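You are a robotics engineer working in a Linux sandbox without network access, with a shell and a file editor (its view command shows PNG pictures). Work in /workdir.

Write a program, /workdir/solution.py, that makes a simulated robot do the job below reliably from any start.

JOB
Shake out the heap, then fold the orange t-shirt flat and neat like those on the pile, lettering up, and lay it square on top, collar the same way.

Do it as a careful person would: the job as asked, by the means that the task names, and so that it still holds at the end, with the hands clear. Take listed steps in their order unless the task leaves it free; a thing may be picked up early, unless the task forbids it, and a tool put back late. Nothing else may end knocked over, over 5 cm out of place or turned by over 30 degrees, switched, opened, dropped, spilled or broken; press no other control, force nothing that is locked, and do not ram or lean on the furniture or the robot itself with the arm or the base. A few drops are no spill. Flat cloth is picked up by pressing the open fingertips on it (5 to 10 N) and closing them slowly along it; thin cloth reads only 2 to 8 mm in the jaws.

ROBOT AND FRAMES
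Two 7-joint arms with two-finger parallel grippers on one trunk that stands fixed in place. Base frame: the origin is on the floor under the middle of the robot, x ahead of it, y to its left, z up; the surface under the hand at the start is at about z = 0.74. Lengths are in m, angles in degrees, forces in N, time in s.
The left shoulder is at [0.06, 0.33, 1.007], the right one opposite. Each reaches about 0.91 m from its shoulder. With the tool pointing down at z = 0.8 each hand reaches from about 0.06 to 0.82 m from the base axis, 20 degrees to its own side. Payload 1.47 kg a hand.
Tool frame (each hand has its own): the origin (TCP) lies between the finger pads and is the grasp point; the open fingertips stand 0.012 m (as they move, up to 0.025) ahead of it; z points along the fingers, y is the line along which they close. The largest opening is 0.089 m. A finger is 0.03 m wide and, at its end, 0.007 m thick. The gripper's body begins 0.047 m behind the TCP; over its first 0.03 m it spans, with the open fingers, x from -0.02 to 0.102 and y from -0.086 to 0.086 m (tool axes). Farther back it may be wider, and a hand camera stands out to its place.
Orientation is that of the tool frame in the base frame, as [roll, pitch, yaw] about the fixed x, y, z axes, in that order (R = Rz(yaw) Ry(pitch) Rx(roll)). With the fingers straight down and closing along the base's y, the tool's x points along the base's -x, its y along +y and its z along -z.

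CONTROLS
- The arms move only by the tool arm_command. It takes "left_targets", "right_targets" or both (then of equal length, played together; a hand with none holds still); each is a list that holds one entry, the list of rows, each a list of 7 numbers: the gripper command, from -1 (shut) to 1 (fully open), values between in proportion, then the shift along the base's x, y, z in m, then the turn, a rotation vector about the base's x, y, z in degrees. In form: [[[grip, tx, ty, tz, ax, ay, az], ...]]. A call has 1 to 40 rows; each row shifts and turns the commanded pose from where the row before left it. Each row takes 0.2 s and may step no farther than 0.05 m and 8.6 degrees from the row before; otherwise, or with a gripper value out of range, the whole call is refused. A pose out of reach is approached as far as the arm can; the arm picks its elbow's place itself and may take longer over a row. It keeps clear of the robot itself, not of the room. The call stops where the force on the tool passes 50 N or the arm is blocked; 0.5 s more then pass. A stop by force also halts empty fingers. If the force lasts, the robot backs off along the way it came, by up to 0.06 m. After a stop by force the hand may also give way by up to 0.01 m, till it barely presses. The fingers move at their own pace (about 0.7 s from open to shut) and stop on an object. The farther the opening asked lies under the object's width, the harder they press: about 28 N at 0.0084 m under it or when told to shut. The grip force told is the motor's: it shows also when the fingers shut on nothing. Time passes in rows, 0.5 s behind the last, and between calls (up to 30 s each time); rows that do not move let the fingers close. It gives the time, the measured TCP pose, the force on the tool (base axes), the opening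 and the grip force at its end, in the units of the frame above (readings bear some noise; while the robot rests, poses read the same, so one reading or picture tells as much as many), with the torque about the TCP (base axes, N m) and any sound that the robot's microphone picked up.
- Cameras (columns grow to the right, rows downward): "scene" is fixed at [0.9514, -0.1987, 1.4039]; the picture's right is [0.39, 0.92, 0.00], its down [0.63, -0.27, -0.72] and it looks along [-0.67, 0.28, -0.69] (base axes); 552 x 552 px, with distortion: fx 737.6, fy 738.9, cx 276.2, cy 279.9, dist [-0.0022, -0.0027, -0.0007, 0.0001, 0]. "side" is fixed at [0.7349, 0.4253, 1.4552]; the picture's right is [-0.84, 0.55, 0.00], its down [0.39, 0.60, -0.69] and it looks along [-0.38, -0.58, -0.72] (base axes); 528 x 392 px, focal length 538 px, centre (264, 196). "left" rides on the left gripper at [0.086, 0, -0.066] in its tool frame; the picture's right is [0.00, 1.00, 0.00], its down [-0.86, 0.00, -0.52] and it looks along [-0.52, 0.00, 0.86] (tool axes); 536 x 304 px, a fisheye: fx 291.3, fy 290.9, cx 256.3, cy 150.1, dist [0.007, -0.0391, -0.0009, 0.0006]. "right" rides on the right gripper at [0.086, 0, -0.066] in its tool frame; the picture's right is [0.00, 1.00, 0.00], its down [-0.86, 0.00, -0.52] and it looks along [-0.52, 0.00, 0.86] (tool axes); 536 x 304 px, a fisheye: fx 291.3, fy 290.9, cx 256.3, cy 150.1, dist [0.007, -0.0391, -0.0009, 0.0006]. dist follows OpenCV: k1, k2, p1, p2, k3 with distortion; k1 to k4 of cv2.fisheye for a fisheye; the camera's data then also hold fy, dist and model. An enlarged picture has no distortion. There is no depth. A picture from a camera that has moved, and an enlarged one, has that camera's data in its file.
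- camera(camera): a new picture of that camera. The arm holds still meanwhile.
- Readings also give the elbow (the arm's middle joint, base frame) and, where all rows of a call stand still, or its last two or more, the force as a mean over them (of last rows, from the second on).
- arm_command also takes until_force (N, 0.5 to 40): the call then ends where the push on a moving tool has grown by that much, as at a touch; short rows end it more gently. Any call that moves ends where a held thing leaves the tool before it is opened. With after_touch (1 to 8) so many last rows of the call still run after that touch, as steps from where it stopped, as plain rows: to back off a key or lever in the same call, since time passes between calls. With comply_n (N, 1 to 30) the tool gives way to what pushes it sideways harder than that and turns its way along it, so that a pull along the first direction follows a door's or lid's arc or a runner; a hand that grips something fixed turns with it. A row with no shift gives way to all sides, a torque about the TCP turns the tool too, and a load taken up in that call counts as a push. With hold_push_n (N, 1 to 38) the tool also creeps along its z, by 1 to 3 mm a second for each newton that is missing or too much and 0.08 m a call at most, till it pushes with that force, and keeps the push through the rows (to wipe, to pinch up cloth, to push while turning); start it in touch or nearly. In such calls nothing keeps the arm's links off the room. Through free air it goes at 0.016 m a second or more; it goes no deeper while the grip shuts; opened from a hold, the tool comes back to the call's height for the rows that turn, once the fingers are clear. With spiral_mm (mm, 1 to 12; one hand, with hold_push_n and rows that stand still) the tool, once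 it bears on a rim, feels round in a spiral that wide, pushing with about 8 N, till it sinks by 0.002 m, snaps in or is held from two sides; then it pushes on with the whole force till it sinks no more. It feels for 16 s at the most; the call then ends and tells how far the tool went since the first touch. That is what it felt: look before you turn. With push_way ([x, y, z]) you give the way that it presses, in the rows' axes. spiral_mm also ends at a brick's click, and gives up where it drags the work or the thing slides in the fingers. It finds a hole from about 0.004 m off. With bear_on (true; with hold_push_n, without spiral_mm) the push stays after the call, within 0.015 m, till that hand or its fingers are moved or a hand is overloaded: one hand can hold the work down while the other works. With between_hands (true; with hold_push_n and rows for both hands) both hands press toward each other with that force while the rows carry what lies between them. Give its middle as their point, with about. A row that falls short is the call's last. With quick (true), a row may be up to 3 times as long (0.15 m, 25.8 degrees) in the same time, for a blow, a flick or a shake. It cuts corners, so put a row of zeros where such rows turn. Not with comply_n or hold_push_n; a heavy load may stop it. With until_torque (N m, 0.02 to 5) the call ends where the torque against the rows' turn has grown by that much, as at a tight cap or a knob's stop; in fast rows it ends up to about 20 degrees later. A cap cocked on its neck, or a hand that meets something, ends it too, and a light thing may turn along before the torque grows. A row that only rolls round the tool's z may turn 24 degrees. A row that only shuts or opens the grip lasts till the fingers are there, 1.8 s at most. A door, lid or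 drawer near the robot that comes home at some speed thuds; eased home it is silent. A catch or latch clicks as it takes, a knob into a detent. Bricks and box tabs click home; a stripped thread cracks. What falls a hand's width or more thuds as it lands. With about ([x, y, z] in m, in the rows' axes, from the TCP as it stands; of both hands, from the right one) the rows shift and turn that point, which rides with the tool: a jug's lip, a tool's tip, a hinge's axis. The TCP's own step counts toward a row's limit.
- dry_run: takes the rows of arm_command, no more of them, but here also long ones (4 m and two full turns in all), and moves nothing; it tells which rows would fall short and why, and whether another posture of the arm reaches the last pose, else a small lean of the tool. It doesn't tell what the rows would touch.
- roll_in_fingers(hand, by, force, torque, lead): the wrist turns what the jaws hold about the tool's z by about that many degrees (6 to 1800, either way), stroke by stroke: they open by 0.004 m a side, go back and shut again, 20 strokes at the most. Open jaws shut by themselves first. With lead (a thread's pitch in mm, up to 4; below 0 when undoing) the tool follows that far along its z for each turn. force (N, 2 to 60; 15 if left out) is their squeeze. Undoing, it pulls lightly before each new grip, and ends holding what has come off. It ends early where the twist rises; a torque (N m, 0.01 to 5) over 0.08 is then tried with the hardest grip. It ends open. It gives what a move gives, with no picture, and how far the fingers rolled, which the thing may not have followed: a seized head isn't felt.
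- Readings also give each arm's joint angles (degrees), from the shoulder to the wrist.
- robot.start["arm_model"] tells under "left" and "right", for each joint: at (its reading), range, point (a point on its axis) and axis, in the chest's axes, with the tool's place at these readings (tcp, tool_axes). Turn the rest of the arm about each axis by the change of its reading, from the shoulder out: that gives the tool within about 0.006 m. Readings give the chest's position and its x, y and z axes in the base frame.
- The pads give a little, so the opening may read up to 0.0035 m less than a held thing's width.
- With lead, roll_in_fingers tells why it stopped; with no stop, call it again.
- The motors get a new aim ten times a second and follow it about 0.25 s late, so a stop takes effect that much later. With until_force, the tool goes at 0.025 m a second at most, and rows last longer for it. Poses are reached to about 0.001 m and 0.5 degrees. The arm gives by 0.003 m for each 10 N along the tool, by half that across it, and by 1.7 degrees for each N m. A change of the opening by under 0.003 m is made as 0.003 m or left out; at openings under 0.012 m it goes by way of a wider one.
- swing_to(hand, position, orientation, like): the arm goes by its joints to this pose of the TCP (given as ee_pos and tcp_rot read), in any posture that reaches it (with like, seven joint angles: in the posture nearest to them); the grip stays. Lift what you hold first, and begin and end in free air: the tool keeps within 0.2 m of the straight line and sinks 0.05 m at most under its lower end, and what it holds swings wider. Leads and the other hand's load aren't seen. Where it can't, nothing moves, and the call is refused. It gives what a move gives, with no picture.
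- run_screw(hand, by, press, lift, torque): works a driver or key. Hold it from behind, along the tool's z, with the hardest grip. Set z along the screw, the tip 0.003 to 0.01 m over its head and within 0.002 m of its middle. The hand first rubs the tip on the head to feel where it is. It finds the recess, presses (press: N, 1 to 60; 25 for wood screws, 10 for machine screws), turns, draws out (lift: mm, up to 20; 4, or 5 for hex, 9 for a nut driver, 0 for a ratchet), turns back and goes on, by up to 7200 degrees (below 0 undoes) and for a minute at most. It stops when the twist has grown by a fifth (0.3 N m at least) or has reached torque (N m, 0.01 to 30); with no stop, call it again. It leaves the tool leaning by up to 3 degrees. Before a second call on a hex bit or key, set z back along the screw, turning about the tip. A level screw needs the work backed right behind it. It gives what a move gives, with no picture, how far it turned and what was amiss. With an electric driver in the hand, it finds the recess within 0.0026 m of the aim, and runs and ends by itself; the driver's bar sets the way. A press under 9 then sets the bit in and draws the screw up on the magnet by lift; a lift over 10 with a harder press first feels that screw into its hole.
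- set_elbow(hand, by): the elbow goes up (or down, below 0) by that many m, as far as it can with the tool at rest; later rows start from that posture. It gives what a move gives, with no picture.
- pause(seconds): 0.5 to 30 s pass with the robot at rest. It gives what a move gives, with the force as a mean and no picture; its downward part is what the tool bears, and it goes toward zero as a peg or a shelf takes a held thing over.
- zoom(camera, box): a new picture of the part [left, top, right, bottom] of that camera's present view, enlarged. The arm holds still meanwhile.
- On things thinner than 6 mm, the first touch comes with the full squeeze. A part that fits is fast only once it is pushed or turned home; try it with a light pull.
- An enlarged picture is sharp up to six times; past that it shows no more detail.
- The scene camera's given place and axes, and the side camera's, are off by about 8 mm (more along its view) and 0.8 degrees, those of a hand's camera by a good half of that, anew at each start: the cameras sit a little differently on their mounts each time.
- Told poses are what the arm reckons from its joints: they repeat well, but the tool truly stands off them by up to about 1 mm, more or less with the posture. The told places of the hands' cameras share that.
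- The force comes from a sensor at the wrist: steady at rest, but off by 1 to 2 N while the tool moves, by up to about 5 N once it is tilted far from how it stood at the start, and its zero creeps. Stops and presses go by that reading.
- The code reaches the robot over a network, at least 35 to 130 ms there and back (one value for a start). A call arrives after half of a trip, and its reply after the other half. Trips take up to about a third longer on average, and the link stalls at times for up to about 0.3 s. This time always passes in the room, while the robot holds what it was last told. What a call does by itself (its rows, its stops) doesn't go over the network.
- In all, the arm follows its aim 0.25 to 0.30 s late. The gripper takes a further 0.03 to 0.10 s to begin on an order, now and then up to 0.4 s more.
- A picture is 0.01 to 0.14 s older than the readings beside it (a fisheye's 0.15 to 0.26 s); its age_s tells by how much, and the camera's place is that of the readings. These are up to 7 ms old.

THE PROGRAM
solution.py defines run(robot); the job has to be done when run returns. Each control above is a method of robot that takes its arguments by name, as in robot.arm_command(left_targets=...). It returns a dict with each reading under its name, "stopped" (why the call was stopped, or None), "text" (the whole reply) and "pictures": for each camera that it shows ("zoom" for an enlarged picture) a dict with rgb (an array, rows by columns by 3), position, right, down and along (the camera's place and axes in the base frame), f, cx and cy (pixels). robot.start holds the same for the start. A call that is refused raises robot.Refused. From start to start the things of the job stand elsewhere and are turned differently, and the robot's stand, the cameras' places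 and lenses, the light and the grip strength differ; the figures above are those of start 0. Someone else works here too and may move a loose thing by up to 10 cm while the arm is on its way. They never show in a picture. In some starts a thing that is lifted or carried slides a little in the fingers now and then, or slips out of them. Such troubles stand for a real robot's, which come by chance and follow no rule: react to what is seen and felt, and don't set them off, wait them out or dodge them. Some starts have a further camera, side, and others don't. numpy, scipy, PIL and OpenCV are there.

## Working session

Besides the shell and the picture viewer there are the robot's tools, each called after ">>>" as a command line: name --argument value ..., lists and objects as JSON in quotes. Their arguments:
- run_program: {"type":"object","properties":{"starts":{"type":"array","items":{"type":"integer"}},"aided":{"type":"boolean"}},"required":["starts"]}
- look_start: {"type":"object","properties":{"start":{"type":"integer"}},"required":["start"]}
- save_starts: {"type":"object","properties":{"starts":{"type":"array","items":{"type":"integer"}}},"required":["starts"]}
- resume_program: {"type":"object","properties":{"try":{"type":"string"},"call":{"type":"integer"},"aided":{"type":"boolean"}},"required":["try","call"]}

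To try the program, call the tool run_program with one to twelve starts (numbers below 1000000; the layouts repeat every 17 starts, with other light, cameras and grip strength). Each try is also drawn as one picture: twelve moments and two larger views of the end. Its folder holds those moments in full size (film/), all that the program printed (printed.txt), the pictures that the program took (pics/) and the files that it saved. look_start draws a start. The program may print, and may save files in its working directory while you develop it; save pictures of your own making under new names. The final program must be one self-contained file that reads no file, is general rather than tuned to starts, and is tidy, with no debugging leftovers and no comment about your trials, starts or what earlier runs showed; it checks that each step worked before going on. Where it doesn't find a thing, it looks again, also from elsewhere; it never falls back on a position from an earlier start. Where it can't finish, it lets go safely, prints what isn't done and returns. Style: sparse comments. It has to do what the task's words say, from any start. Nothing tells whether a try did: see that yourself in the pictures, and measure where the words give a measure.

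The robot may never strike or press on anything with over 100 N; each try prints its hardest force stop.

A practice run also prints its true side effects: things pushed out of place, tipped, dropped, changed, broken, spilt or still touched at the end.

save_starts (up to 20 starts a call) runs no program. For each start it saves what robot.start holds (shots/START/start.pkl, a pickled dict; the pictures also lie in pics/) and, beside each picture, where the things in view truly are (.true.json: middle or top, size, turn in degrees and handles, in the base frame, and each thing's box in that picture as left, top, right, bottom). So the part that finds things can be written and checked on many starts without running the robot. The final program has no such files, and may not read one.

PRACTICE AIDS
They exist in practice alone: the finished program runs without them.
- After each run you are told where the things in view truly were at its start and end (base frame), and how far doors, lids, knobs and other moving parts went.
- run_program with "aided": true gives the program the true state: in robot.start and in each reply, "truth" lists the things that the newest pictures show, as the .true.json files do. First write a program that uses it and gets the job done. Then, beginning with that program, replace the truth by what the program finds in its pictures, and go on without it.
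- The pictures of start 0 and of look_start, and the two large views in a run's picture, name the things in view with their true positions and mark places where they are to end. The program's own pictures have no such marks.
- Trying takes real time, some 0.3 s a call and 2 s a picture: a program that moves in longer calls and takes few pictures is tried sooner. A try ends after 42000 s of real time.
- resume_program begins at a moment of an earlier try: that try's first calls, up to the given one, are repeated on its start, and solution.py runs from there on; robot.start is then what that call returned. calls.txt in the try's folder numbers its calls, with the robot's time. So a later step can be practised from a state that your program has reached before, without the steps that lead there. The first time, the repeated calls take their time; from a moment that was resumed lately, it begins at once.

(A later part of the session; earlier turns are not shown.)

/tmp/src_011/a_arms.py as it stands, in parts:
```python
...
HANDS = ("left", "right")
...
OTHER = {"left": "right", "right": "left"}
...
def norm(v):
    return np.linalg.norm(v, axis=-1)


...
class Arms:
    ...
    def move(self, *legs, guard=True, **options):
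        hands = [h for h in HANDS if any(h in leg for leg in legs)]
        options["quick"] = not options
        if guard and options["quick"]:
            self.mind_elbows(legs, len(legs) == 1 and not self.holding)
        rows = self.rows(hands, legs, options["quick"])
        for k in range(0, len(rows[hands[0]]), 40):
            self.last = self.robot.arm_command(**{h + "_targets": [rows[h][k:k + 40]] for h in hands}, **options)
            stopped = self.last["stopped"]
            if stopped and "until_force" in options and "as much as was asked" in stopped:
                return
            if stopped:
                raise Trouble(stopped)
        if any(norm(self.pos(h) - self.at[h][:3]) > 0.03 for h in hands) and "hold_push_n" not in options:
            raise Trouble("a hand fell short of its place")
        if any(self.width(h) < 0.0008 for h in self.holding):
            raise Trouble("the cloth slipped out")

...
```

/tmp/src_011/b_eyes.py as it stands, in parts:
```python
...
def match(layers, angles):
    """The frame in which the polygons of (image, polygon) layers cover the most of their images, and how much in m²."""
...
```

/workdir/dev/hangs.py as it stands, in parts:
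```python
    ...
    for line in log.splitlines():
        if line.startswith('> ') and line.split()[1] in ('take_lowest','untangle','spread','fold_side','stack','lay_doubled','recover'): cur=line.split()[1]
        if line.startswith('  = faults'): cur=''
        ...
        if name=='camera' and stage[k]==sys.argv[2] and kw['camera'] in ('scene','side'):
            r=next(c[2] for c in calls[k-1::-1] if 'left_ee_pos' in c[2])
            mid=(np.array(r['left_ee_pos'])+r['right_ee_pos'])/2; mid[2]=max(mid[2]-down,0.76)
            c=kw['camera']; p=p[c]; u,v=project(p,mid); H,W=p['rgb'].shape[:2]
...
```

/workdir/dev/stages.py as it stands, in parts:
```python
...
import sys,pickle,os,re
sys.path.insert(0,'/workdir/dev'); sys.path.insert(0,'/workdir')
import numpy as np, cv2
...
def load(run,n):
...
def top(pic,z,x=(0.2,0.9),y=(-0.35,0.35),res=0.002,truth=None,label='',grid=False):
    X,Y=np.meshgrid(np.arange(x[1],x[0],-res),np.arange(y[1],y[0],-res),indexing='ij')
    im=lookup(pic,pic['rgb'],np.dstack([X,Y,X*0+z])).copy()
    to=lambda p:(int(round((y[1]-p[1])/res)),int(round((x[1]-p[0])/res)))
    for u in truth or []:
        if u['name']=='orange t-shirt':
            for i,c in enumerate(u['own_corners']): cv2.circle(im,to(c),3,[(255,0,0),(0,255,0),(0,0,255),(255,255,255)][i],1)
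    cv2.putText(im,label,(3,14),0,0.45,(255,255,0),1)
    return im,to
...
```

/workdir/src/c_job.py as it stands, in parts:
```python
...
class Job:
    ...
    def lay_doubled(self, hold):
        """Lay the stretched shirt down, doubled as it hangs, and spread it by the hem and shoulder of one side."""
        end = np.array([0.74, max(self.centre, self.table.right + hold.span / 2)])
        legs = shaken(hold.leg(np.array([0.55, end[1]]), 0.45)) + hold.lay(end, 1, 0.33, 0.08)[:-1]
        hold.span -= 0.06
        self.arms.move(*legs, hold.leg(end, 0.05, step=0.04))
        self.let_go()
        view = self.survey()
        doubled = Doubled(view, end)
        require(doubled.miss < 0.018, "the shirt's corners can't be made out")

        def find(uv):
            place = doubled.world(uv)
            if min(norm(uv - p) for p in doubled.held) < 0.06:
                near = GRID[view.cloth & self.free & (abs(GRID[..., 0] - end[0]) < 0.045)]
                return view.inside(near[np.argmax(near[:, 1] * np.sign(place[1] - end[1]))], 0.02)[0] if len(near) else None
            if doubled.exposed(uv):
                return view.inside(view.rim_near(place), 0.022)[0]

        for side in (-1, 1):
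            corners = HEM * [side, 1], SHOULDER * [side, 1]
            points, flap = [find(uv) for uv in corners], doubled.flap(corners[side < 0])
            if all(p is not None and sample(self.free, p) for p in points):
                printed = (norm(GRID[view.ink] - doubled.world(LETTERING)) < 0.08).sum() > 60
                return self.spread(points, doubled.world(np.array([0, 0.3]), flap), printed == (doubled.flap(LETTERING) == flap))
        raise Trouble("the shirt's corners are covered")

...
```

View /workdir/v/t.png

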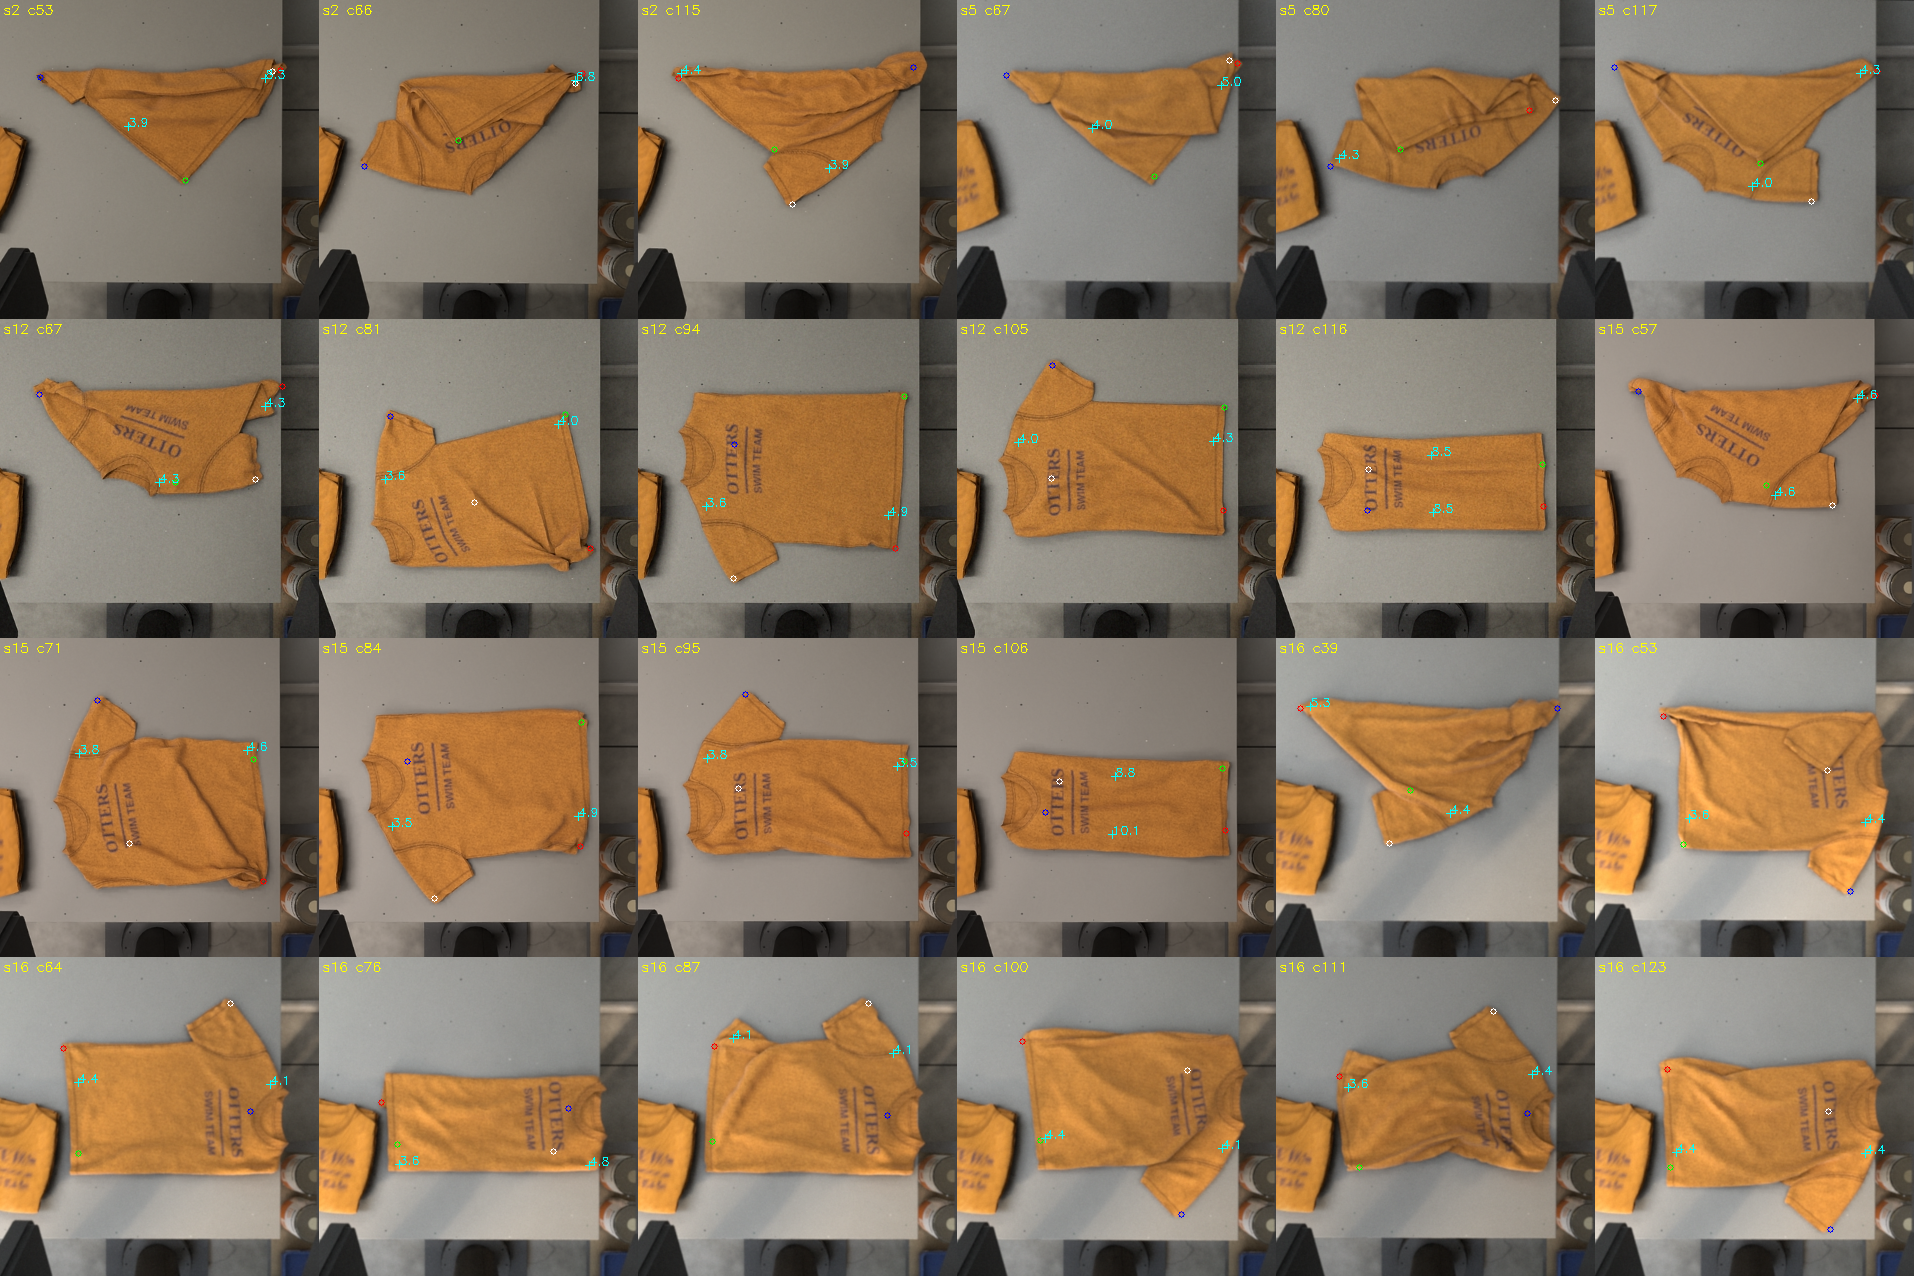

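```bash
cd /workdir && cat > dev/turns.py <<'EOF'
"""turns.py RUN starts: which corners the hands held at each hand-over"""
import sys; sys.path.insert(0,'/workdir/dev')
from stages import *
names=['H1','H2','S1','S2','NK']
for n in sys.argv[2:]:
    calls,dump,pics,log=load(sys.argv[1],n); print('== s',n)
    T={k:t for k,_,_,_,t in dump}; lines=log.splitlines(); k=0
    def near(p,k):
        u=[u for u in T.get(k) or [] if u['name']=='orange t-shirt']
        if not u: return '?'
        C=np.array(u[0]['own_corners']+[u[0]['neck']]); d=norm(C[:,:len(p)]-p); o=np.argsort(d)
        return ' '.join(f'{names[i]}:{d[i]*1e3:.0f}' for i in o[:2] if d[i]<0.09 or i==o[0])
    for i,line in enumerate(lines):
        m=re.match(r'\[(\d+) ',line)
        if m: k=int(m[1])
        if line.startswith('> take_lowest'): h=line.split()[2]; mode='tl'; cams=[]
        if m and calls[k-1][0]=='camera' and calls[k-1][1]['camera'] in HANDS: cams.append(k)
        if line.startswith('  = take_lowest'):
            r=calls[cams[1]-2][2]; q=calls[k-1][2]; o=OTHER[h]
            tip=np.array(r[h+'_ee_pos'])-[0,0,0.02]
            print(f'  c{k} t={q["clock"]:.0f} {h[0]} holds [{near(tip,cams[1])}] w={r[h+"_width"]*1e3:.1f} L={line.split()[2]} -> {o[0]} takes [{near(np.array(q[o+"_ee_pos"][:2]),cams[1])}] w={q[o+"_width"]*1e3:.1f}',end='')
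            nx=[c for c in calls[k:k+3] if c[1].get('until_force')==3.0]
            print('  span %.3f'%(norm(np.array(nx[0][2]['left_ee_pos'])-nx[0][2]['right_ee_pos'])-0.012) if nx else '')
        if line.startswith('  = Doubled'): print('   ',line[line.index("'miss'"):].replace("'line': ('Frame', ",'')[:150])
        if line.startswith('TROUBLE') and ('take_lowest' in line or 'pinch' in line or 'untangle' in line or 'doubled' in line): print('   ',line)
EOF
python3 dev/turns.py 011 0 1 2 4 5 7 8 11 12 14 15 16
```

```text
== s 0
  c19 t=36 r holds [S2:25] w=8.3 L=0.44 -> l takes [S1:15] w=4.5
  c26 t=50 l holds [S1:18] w=3.2 L=0.6 -> r takes [H1:28 S2:63] w=4.0  span 0.570
    'miss': 0.006, 'held': [[-0.175, 0.0], [0.268, 0.345]], [0.047, 0.172], 127.911), 'fit': [0.01, -0.12, -0.015]}
  c115 t=240 l holds [NK:67] w=3.2 L=0.536 -> r takes [H1:22] w=6.1
  c122 t=257 r holds [H1:17] w=4.8 L=0.568 -> l takes [S1:14 NK:68] w=6.4
== s 1
  c19 t=38 r holds [S2:27] w=7.9 L=0.45 -> l takes [S1:13] w=4.4
  c26 t=51 l holds [S1:10] w=3.5 L=0.514 -> r takes [S2:17 H1:71] w=7.9
  c33 t=69 r holds [S2:15] w=7.3 L=0.6 -> l takes [S1:19 H2:75] w=6.4  span 0.461
  c43 t=88 l holds [S1:138] w=4.0 L=0.448 -> r takes [S2:19 H1:90] w=4.4
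  c50 t=107 r holds [S2:20] w=4.0 L=0.6 -> l takes [H2:24 S1:55] w=3.5  span 0.508
    'miss': 0.009, 'held': [[-0.175, 0.0], [0.268, 0.345]], [0.047, 0.172], -52.089), 'fit': [-0.01, 0.12, -0.003]}
== s 2
  c18 t=40 r holds [S2:30] w=8.1 L=0.408 -> l takes [S1:16 H2:70] w=3.6
  c25 t=54 l holds [S1:13] w=3.1 L=0.6 -> r takes [H1:12 S2:65] w=9.1  span 0.509
  c35 t=77 r holds [H1:25] w=6.5 L=0.538 -> l takes [S1:11] w=4.7
  c42 t=96 l holds [S1:14] w=4.4 L=0.6 -> r takes [H1:18 S2:37] w=6.0  span 0.538
    'miss': 0.016, 'held': [[-0.175, 0.0], [0.148, 0.435]], [-0.013, 0.218], 143.405), 'fit': [-0.02, -0.12, -0.07]}
  c74 t=164 r holds [S2:11 H1:21] w=6.0 L=0.6 -> l takes [S1:15 H2:82] w=3.6  span 0.539
    'miss': 0.031, 'held': [[-0.175, 0.0], [0.102, 0.458]], [-0.037, 0.229], 148.852), 'fit': [0.0, -0.12, -0.07]}
    TROUBLE in lay_doubled : the shirt's corners can't be made out
  c96 t=211 r holds [NK:30] w=3.9 L=0.432 -> l takes [H1:24] w=3.6
  c103 t=229 l holds [H1:7] w=3.6 L=0.6 -> r takes [S1:63] w=6.0  span 0.545
    'miss': 0.017, 'held': [[-0.175, 0.0], [0.208, 0.39]], [0.017, 0.195], -44.481), 'fit': [0.0, 0.12, -0.037]}
== s 4
  c18 t=34 r holds [S2:24] w=8.3 L=0.432 -> l takes [S1:13 H2:66] w=4.7
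  c25 t=48 l holds [S1:11] w=3.9 L=0.564 -> r takes [H1:19] w=3.6  span 0.588
    'miss': 0.006, 'held': [[-0.175, 0.0], [0.268, 0.345]], [0.047, 0.172], 127.911), 'fit': [0.01, -0.06, -0.025]}
  c114 t=225 l holds [NK:39] w=3.1 L=0.6 -> r takes [H1:16] w=4.4  span 0.546
    'miss': 0.011, 'held': [[-0.175, 0.0], [0.055, 0.48]], [-0.06, 0.24], 154.398), 'fit': [-0.01, 0.06, -0.033]}
== s 5
  c18 t=40 r holds [S2:25] w=7.9 L=0.426 -> l takes [S1:15] w=6.3
  c25 t=54 l holds [S1:23] w=5.9 L=0.57 -> r takes [S2:10 H1:54] w=5.3  span 0.514
  c35 t=76 r holds [S2:17 H1:50] w=5.0 L=0.576 -> l takes [S1:16] w=4.0  span 0.527
  c45 t=96 l holds [S1:15] w=3.6 L=0.56 -> r takes [H1:22 S2:45] w=6.9  span 0.517
  c55 t=117 r holds [S2:20 H1:22] w=5.3 L=0.6 -> l takes [S1:17] w=4.3  span 0.516
    'miss': 0.017, 'held': [[-0.175, 0.0], [0.148, 0.435]], [-0.013, 0.218], 143.405), 'fit': [-0.02, -0.12, -0.065]}
  c88 t=190 l holds [S1:17] w=4.0 L=0.528 -> r takes [H1:30] w=6.3
  c95 t=205 r holds [H1:52] w=5.3 L=0.6 -> l takes [S1:17] w=4.0  span 0.526
  c105 t=230 l holds [S1:11] w=3.6 L=0.6 -> r takes [H1:19 S2:81] w=4.3  span 0.586
    'miss': 0.005, 'held': [[-0.175, 0.0], [0.268, 0.345]], [0.047, 0.172], 127.911), 'fit': [-0.02, 0, -0.047]}
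== s 7
  c18 t=43 r holds [S2:15] w=4.5 L=0.456 -> l takes [H2:19 S1:49] w=3.6
  c25 t=59 l holds [H2:14] w=3.6 L=0.6 -> r takes [S2:15] w=3.9  span 0.584
    'miss': 0.007, 'held': [[-0.175, 0.0], [0.268, 0.345]], [0.047, 0.172], -52.089), 'fit': [-0.01, 0.12, -0.029]}
== s 8
  c18 t=34 r holds [S2:24] w=8.1 L=0.43 -> l takes [S1:21 H2:34] w=8.4
  c25 t=47 l holds [S1:27 H2:29] w=6.7 L=0.592 -> r takes [S2:18] w=4.1  span 0.514
  c35 t=74 r holds [S2:19] w=3.2 L=0.594 -> l takes [H2:18 S1:28] w=6.5  span 0.507
  c45 t=94 l holds [H2:24 S1:38] w=4.9 L=0.578 -> r takes [S2:20] w=4.1  span 0.509
  c55 t=116 r holds [S2:23] w=4.1 L=0.6 -> l takes [H2:34] w=4.3  span 0.541
    'miss': 0.01, 'held': [[-0.175, 0.0], [0.268, 0.345]], [0.047, 0.172], -52.089), 'fit': [0.04, 0, -0.07]}
== s 11
  c18 t=37 r holds [S2:30] w=8.0 L=0.44 -> l takes [H2:21 S1:31] w=6.0
  c25 t=51 l holds [H2:17 S1:33] w=4.4 L=0.6 -> r takes [S2:20] w=4.0  span 0.528
  c35 t=78 r holds [S2:25] w=3.6 L=0.56 -> l takes [H2:26 S1:68] w=3.2  span 0.576
    'miss': 0.008, 'held': [[-0.175, 0.0], [0.208, 0.39]], [0.017, 0.195], -44.481), 'fit': [0.02, 0, 0.016]}
== s 12
  c18 t=33 r holds [S2:28] w=3.6 L=0.508 -> l takes [S1:25 H2:36] w=4.0
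  c25 t=52 l holds [S1:23] w=3.6 L=0.552 -> r takes [S2:23 H1:40] w=7.9  span 0.511
  c35 t=75 r holds [S2:18 H1:33] w=7.6 L=0.584 -> l takes [S1:16] w=3.2  span 0.508
  c45 t=95 l holds [S1:11] w=2.9 L=0.6 -> r takes [H1:26 S2:79] w=4.0  span 0.510
  c55 t=119 r holds [H1:29] w=3.6 L=0.6 -> l takes [S1:28] w=4.9  span 0.519
    'miss': 0.014, 'held': [[-0.175, 0.0], [0.208, 0.39]], [0.017, 0.195], 135.519), 'fit': [-0.03, 0.06, -0.069]}
== s 14
  c18 t=45 r holds [S2:30] w=7.2 L=0.452 -> l takes [H2:29 S1:43] w=4.4
  c25 t=59 l holds [H2:27 S1:28] w=4.0 L=0.6 -> r takes [S2:17] w=4.0  span 0.565
    'miss': 0.007, 'held': [[-0.175, 0.0], [0.268, 0.345]], [0.047, 0.172], -52.089), 'fit': [0.0, 0.12, -0.028]}
== s 15
  c19 t=37 r holds [S2:29] w=8.0 L=0.416 -> l takes [S1:26 H2:58] w=4.9
  c26 t=51 l holds [S1:22] w=3.8 L=0.574 -> r takes [S2:15 H1:43] w=4.9  span 0.519
  c36 t=72 r holds [S2:12 H1:57] w=4.6 L=0.6 -> l takes [S1:16] w=5.3  span 0.511
  c46 t=98 l holds [S1:12] w=4.9 L=0.6 -> r takes [H1:17 S2:82] w=7.3  span 0.526
    'miss': 0.008, 'held': [[-0.175, 0.0], [0.268, 0.345]], [0.047, 0.172], 127.911), 'fit': [-0.03, 0.06, -0.068]}
== s 16
  c18 t=40 r holds [S1:16] w=6.0 L=0.592 -> l takes [H1:25] w=4.8  span 0.525
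  c28 t=59 l holds [H1:26] w=4.4 L=0.6 -> r takes [S1:26] w=4.1  span 0.554
    'miss': 0.009, 'held': [[-0.175, 0.0], [0.208, 0.39]], [0.017, 0.195], -44.481), 'fit': [0.02, 0.06, -0.031]}
```

```bash
cd /workdir && for n in 0 1 4 7 8 11 12 14 15 16; do echo -n "s$n: "; grep -E '^\[.*zoom' runs/011_start$n/log.txt | grep -oE ', [0-9.]+\)\]$' | tr -d ',)]' | tr '\n' ' '; echo; done; python3 dev/flats.py 011 0 1 4 7 8 11 12 14 15 16 2>&1 | grep -v 'pile faults' | cut -c1-260;  python3 dev/stages.py 011 7 0 1 4 7 8 11 14
```

```text
s0:  0.17  0.17  0.17  0.17  0.66  0.78  0.75  0.54  0.54  0.28  0.25 
s1:  0.17  0.17  0.17  0.17  0.61  0.8  0.76  0.55  0.55  0.28  0.28 
s4:  0.17  0.17  0.17  0.17  0.62  0.84  0.76  0.55  0.55  0.28  0.28  0.25  0.57 
s7:  0.17  0.17  0.17  0.17  0.65  0.82  0.75  0.55  0.55  0.3  0.3 
s8:  0.17  0.17  0.17  0.17  0.53  0.8  0.75  0.52  0.52  0.29  0.29 
s11:  0.17  0.17  0.17  0.17  0.66  0.85  0.74  0.53  0.53  0.28  0.28 
s12:  0.17  0.17  0.17  0.17  0.51  0.73  0.86  0.76  0.54  0.54 
s14:  0.17  0.17  0.17  0.17  0.64  0.83  0.75  0.53  0.53  0.28  0.28 
s15:  0.17  0.17  0.17  0.17  0.55  0.79  0.84  0.71  0.54  0.54  0.27 
s16:  0.17  0.17  0.17  0.17  0.55  0.78  0.78  0.55  0.79  0.8  0.66  0.74 
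s0 c37 area 0.118 the shirt doesn't lie flat with its print up
s0 c51 area 0.143 cpu 0.4 ang 92 letters u[-61, 82] v[287, 367] | open edge [175, 193] fold [103, 114] len 451 2nd [91, 106] | shut edge [-115, -100] fold [-99, -84] len 479  
s0 c62 area 0.136 cpu 0.4 ang 90 letters u[-79, 66] v[296, 376] | shut edge [98, 107] fold [82, 91] len 460  | open edge [-158, -196] fold [-86, -110] len 456 2nd [-108, -99] 
s0 c75 area 0.096 cpu 0.3 ang 90 letters u[-76, 64] v[300, 380] | shut edge [105, 104] fold [89, 88] len 464  | shut edge [-102, -96] fold [-86, -80] len 482  | ('mid', [-9, 103])
s1 c63 area 0.109 the shirt doesn't lie flat with its print up
s1 c77 area 0.146 cpu 0.4 ang -94 letters u[-85, 57] v[291, 367] | shut edge [142, 94] fold [126, 78] len 469  | open edge [-176, -192] fold [-104, -117] len 450 2nd the first fold is out of place 
s1 c88 area 0.137 cpu 0.4 ang -88 letters u[-68, 75] v[301, 377] | open edge [172, 177] fold [100, 107] len 461 2nd [108, 104] | shut edge [-98, -102] fold [-82, -86] len 463  
s1 c99 area 0.100 cpu 0.4 ang -88 letters u[-63, 79] v[301, 378] | shut edge [114, 99] fold [98, 83] len 482  | shut edge [-100, -107] fold [-84, -91] len 471  | ('mid', [10, 104])
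s4 c36 area 0.113 the shirt doesn't lie flat with its print up
s4 c50 area 0.156 cpu 0.5 ang 98 letters u[-75, 71] v[293, 370] | open edge [145, 185] fold [73, 102] len 457 2nd the first fold is out of place | shut edge [-185, -126] fold [-169, -110] len the shirt isn't smooth  
s4 c61 area 0.139 cpu 0.4 ang 90 letters u[-68, 78] v[298, 376] | shut edge [98, 108] fold [82, 92] len 468  | open edge [-178, -174] fold [-106, -100] len 462 2nd [-108, -98] 
s4 c72 area 0.100 cpu 0.5 ang 90 letters u[-70, 72] v[300, 380] | shut edge [109, 106] fold [93, 90] len 466  | shut edge [-108, -97] fold [-92, -81] len 476  | ('mid', [-3, 98])
s4 c126 area 0.105 cpu 0.4 ang 87 letters u[45, 95] v[264, 334] | shut edge [120, 99] fold [104, 83] len the shirt isn't smooth  | shut edge an edge isn't straight fold an edge isn't straight len an edge isn't straight  | an edge isn't straight
s7 c36 area 0.119 the shirt doesn't lie flat with its print up
s7 c50 area 0.152 cpu 0.4 ang -96 letters u[-91, 53] v[297, 371] | shut edge [142, 106] fold [126, 90] len 455  | open edge [-181, -192] fold [-109, -122] len 459 2nd the first fold is out of place 
s7 c61 area 0.137 cpu 0.4 ang -90 letters u[-71, 73] v[292, 370] | open edge [168, 183] fold [96, 104] len 460 2nd [102, 103] | shut edge [-104, -103] fold [-88, -87] len 462  
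s7 c73 area 0.100 cpu 0.4 ang -90 letters u[-70, 74] v[304, 380] | shut edge [104, 102] fold [88, 86] len 476  | shut edge [-111, -105] fold [-95, -89] len 472  | ('mid', [4, 102])
s8 c66 area 0.095 the shirt doesn't lie flat with its print up
s8 c80 area 0.144 cpu 0.4 ang -96 letters u[-98, 43] v[293, 366] | shut edge [139, 107] fold [123, 91] len the shirt isn't smooth  | open edge [-164, -226] fold [-92, -130] len 449 2nd the first fold is out of place 
s8 c91 area 0.138 cpu 0.4 ang -90 letters u[-73, 70] v[298, 374] | open edge [174, 174] fold [102, 101] len 458 2nd [100, 97] | shut edge [-106, -109] fold [-90, -93] len 464  
s8 c103 area 0.095 cpu 0.4 ang -92 letters u[-69, 71] v[302, 379] | shut edge [107, 88] fold [91, 72] len 475  | shut edge [-107, -100] fold [-91, -84] len 467  | ('mid', [6, 105])
s11 c46 area 0.118 the shirt doesn't lie flat with its print up
s11 c60 area 0.153 cpu 0.3 ang -96 letters u[-96, 48] v[290, 366] | shut edge [151, 106] fold [135, 90] len 455  | open edge [-183, -189] fold [-111, -128] len 446 2nd the first fold is out of place 
s11 c71 area 0.132 cpu 0.4 ang -88 letters u[-71, 72] v[293, 370] | open edge [172, 172] fold [100, 104] len 447 2nd [102, 112] | shut edge [-104, -94] fold [-88, -78] len 459  
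s11 c82 area 0.093 cpu 0.4 ang -90 letters u[-75, 64] v[298, 374] | shut edge [102, 99] fold [86, 83] len 458  | shut edge [-106, -96] fold [-90, -80] len 466  | ('mid', [-7, 103])
s12 c67 area 0.094 cpu 0.5 ang 87 letters u[-18, 60] v[264, 335] | shut edge an edge isn't straight fold an edge isn't straight len an edge isn't straight  | shut edge an edge isn't straight fold an edge isn't straight len an edge isn't straight  | an edge isn
s12 c81 area 0.138 the shirt doesn't lie flat with its print up
s12 c94 area 0.163 cpu 0.5 ang 88 letters u[-61, 83] v[307, 383] | shut edge [164, 152] fold [148, 136] len 469  | open edge [-174, -171] fold [-102, -93] len 451 2nd the first fold is out of place 
s12 c105 area 0.145 cpu 0.5 ang 90 letters u[-66, 73] v[304, 382] | open edge [174, 187] fold [102, 104] len 472 2nd [101, 98] | shut edge [-105, -108] fold [-89, -92] len 468  
s12 c116 area 0.100 cpu 0.5 ang 90 letters u[-60, 76] v[308, 386] | shut edge [104, 95] fold [88, 79] len 490  | shut edge [-106, -105] fold [-90, -89] len 478  | ('mid', [12, 107])
s14 c36 area 0.117 the shirt doesn't lie flat with its print up
s14 c50 area 0.154 cpu 0.4 ang -96 letters u[-85, 59] v[296, 373] | shut edge [158, 104] fold [142, 88] len the shirt isn't smooth  | open edge [-182, -186] fold [-110, -116] len 453 2nd the first fold is out of place 
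s14 c61 area 0.138 cpu 0.5 ang -90 letters u[-75, 69] v[297, 376] | open edge [175, 173] fold [103, 100] len 464 2nd [106, 101] | shut edge [-100, -105] fold [-84, -89] len 466  
s14 c73 area 0.096 cpu 0.5 ang -90 letters u[-70, 68] v[306, 384] | shut edge [102, 93] fold [86, 77] len 478  | shut edge [-106, -100] fold [-90, -84] len 476  | ('mid', [2, 104])
s15 c57 area 0.101 the shirt doesn't lie flat with its print up
s15 c71 area 0.147 cpu 0.4 ang 78 letters u[-113, -10] v[285, 384] | shut edge an edge isn't straight fold an edge isn't straight len an edge isn't straight  | open edge [-163, -269] fold [-91, -144] len the shirt isn't smooth 2nd an edge isn't straight 
s15 c84 area 0.157 cpu 0.4 ang 90 letters u[-95, 55] v[296, 380] | shut edge [134, 119] fold [118, 103] len 460  | open edge [-176, -206] fold [-104, -126] len 462 2nd the first fold is out of place 
s15 c95 area 0.130 cpu 0.5 ang 90 letters u[-64, 75] v[298, 376] | open edge [145, 167] fold [73, 106] len 468 2nd [98, 115] | shut edge [-108, -91] fold [-92, -75] len 482  
s15 c106 area 0.101 cpu 0.5 ang 88 letters u[-64, 75] v[301, 381] | shut edge [104, 110] fold [88, 94] len 479  | shut edge [-109, -95] fold [-93, -79] len 486  | ('mid', [0, 99])
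s16 c39 area 0.100 the shirt doesn't lie flat with its print up
s16 c53 area 0.142 cpu 0.5 ang -90 letters u[-17, 90] v[284, 364] | open edge [185, 189] fold [113, 121] len 436 2nd the first fold is out of place | shut edge [-124, -117] fold [-108, -101] len 456  
s16 c64 area 0.143 cpu 0.5 ang -90 letters u[-78, 66] v[296, 372] | shut edge [107, 110] fold [91, 94] len 460  | open edge [-178, -179] fold [-106, -110] len 468 2nd [-99, -96] 
s16 c76 area 0.098 cpu 0.5 ang -90 letters u[-86, 56] v[298, 378] | shut edge [107, 108] fold [91, 92] len 468  | shut edge [-105, -98] fold [-89, -82] len 476  | the print isn't in the middle
s16 c87 area 0.145 cpu 0.5 ang -90 letters u[-76, 66] v[296, 376] | shut edge [109, 117] fold [93, 101] len 458  | open edge an edge isn't straight fold an edge isn't straight len an edge isn't straight 2nd an edge isn't straight 
s16 c100 area 0.146 cpu 0.5 ang -90 letters u[-33, 105] v[302, 384] | open edge [187, 163] fold [115, 136] len 440 2nd the first fold is out of place | shut edge [-125, -112] fold [-109, -96] len 466  
s16 c111 area 0.120 cpu 0.5 ang -88 letters u[-71, 57] v[303, 381] | shut edge an edge isn't straight fold an edge isn't straight len an edge isn't straight  | open edge [-156, -140] fold [-84, -102] len 454 2nd an edge isn't straight 
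s16 c123 area 0.135 cpu 0.5 ang -90 letters u[-59, 85] v[296, 374] | open edge [172, 157] fold [100, 116] len 454 2nd [103, 105] | shut edge [-103, -101] fold [-87, -85] len 470  
```

View /workdir/v/t.png

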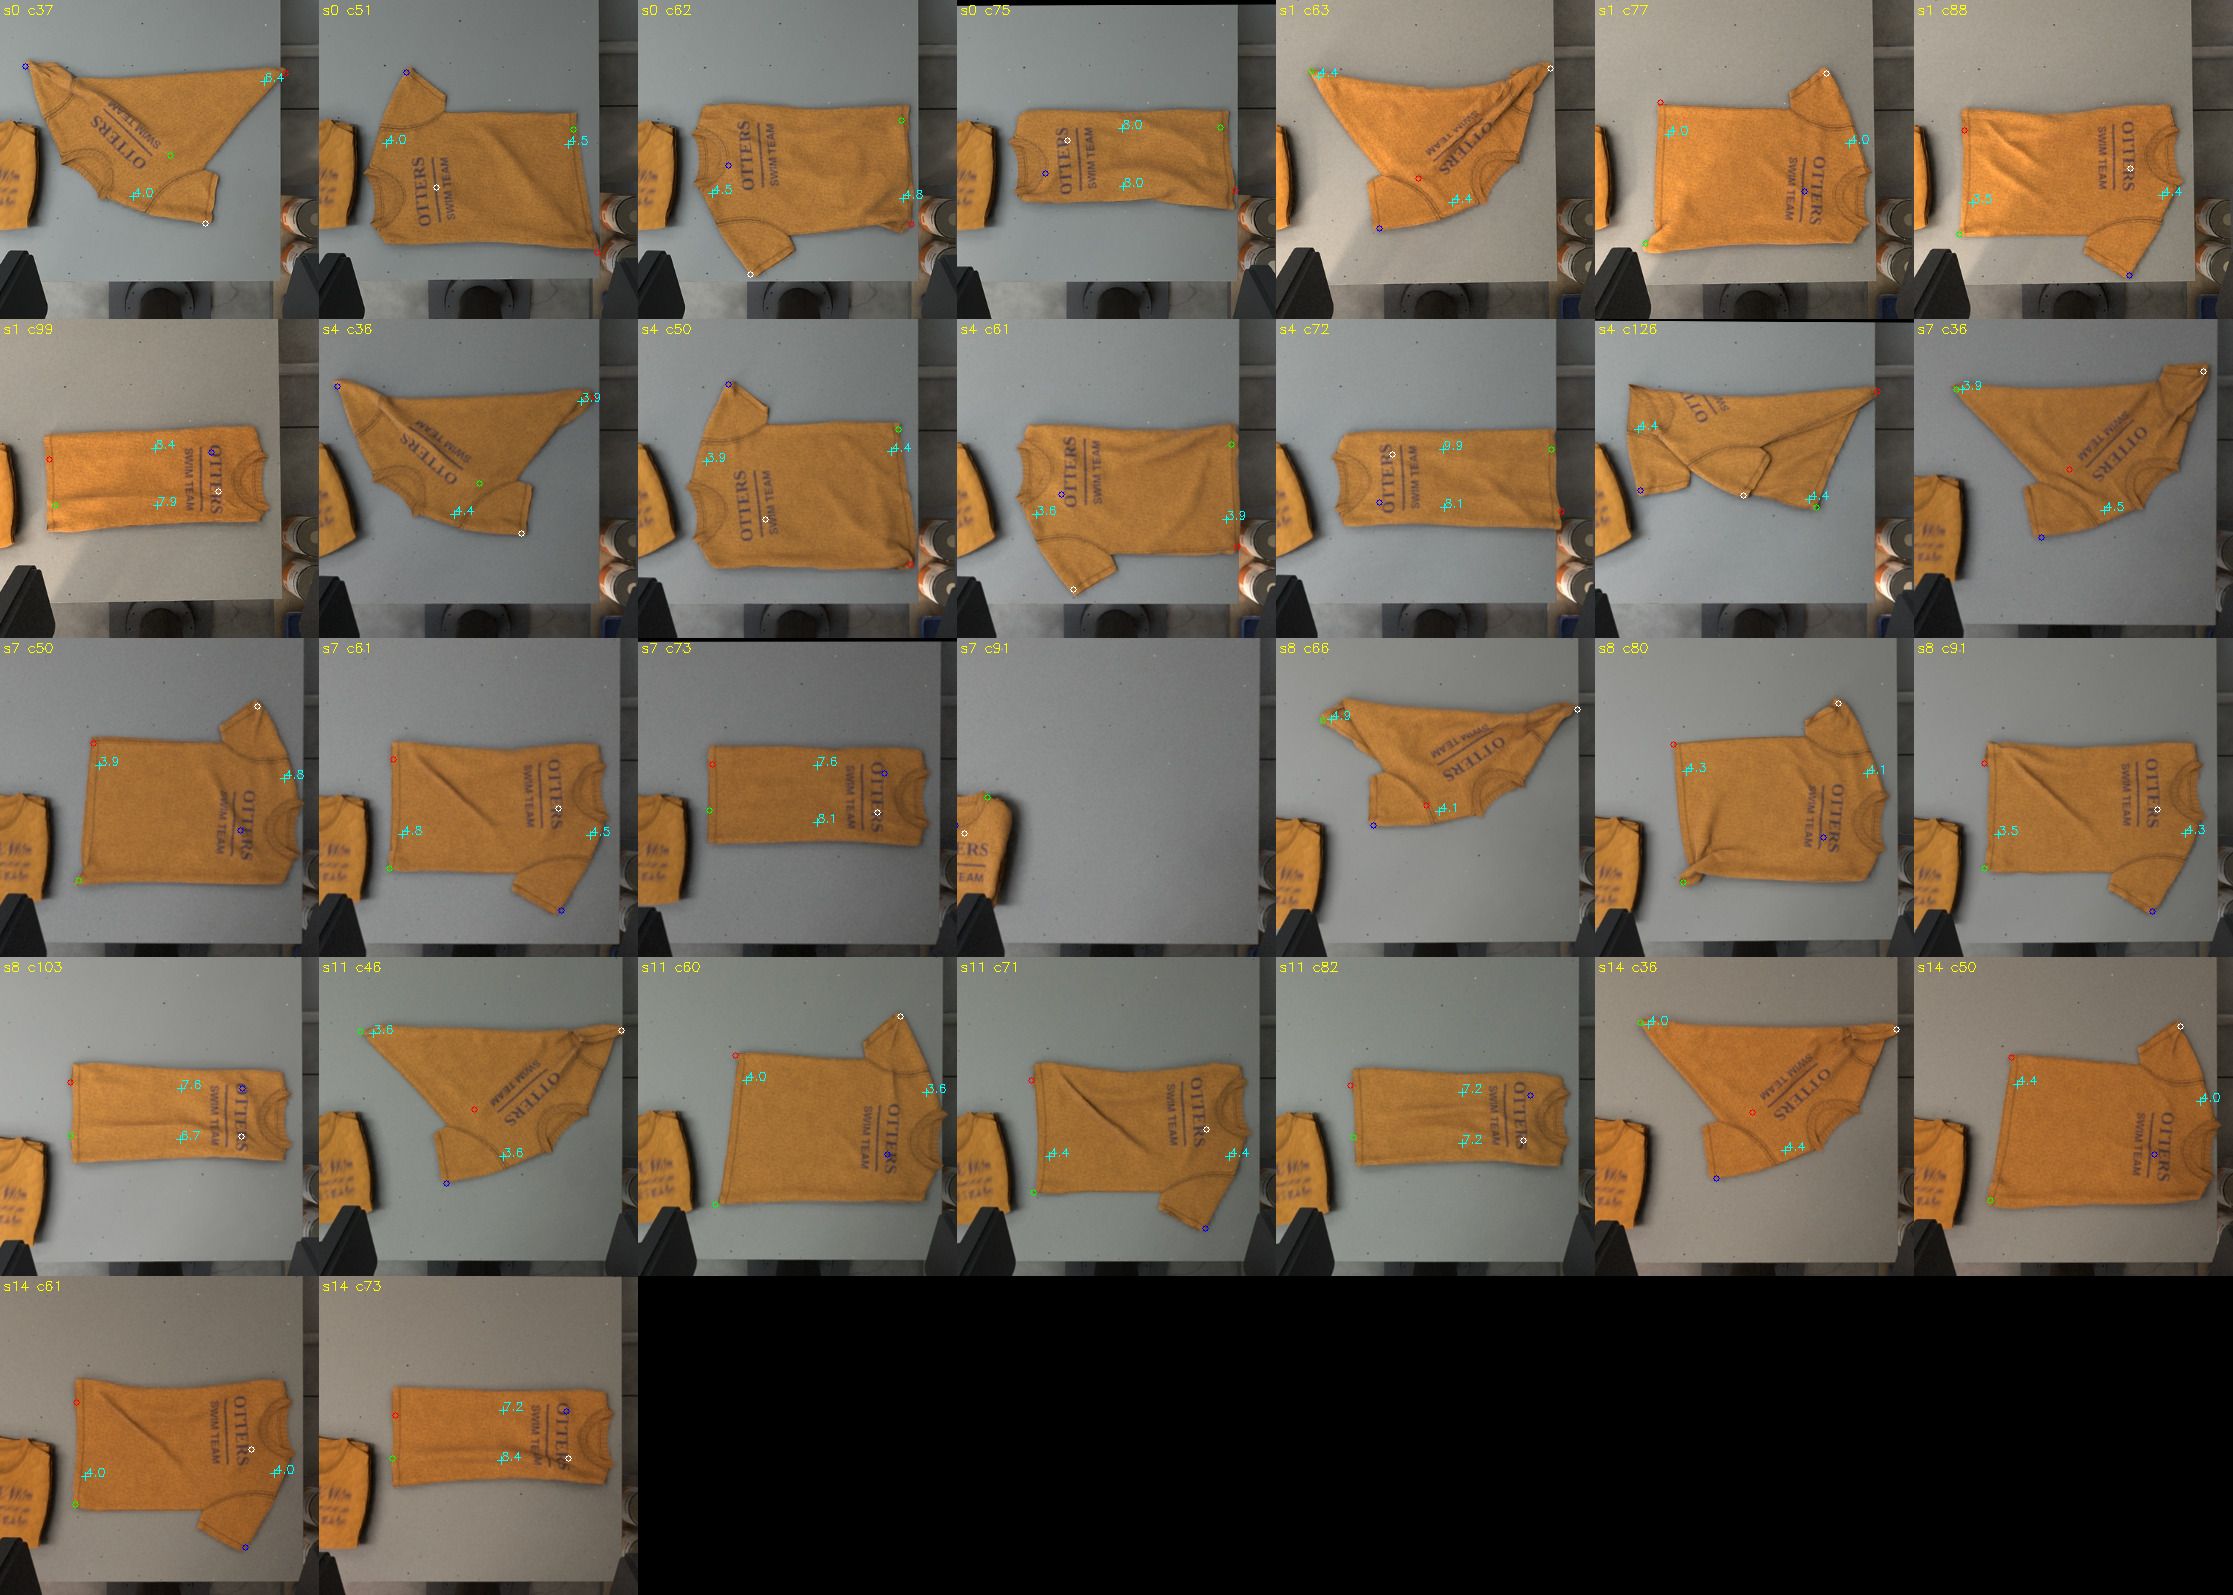

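```bash
cd /workdir && S=0.75 D=0.2 python3 dev/hangs.py 011 fold_side 16; grep -E '^> (fold_side|spread|pinch)|= Pile|= Table' runs/011_start16/log.txt | cut -c1-200
```

```text
  = Table {'near': 0.278, 'right': -0.268}
  = Pile {'frame': ('Frame', [0.465, 0.329], -8.13), 'width': 0.211, 'length': 0.236, 'whole': np.True_, 'corners': [[0.324, 0.234], [0.573, 0.198], [0.605, 0.423], [0.356, 0.459]]}
> pinch {'right': [0.586, -0.038]} {'right': -88.59}
> pinch {'left': [0.623, -0.054]} {'left': 61.975}
> pinch {'right': [0.585, -0.029]} {'right': -19.049}
> spread [[0.746, 0.276], [0.512, -0.033]] [0.688, -0.039] False
> pinch {'left': [0.746, 0.276], 'right': [0.512, -0.033]} {'left': 52.861, 'right': -125.0}
> fold_side [[0.503, 0.144], [0.495, -0.244]] [0.0, 0.01] -1.0
> pinch {'left': [0.503, 0.144], 'right': [0.495, -0.244]} {'left': 88.762, 'right': -91.238}
> fold_side [[0.622, 0.18], [0.619, -0.244]] [0.0, 0.01] 1.0
> pinch {'left': [0.622, 0.18], 'right': [0.619, -0.244]} {'left': 89.575, 'right': -90.425}
> fold_side [[0.443, 0.176], [0.441, -0.244]] [0.0, 0.01] -1.0
> pinch {'left': [0.443, 0.176], 'right': [0.441, -0.244]} {'left': 89.746, 'right': -90.254}
> spread [[0.72, 0.142], [0.689, -0.21]] [0.566, -0.04] True
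> pinch {'left': [0.72, 0.142], 'right': [0.689, -0.21]} {'left': 84.939, 'right': -95.061}
> fold_side [[0.5, 0.156], [0.48, -0.234]] [0.001, 0.01] -1.0
> pinch {'left': [0.5, 0.156], 'right': [0.48, -0.234]} {'left': 87.028, 'right': -92.972}
> fold_side [[0.613, 0.192], [0.642, -0.211]] [-0.001, 0.01] 1.0
> pinch {'left': [0.613, 0.192], 'right': [0.642, -0.211]} {'left': 94.047, 'right': -85.953}
> fold_side [[0.47, 0.172], [0.467, -0.244]] [0.0, 0.01] -1.0
> pinch {'left': [0.47, 0.172], 'right': [0.467, -0.244]} {'left': 89.652, 'right': -90.348}
```

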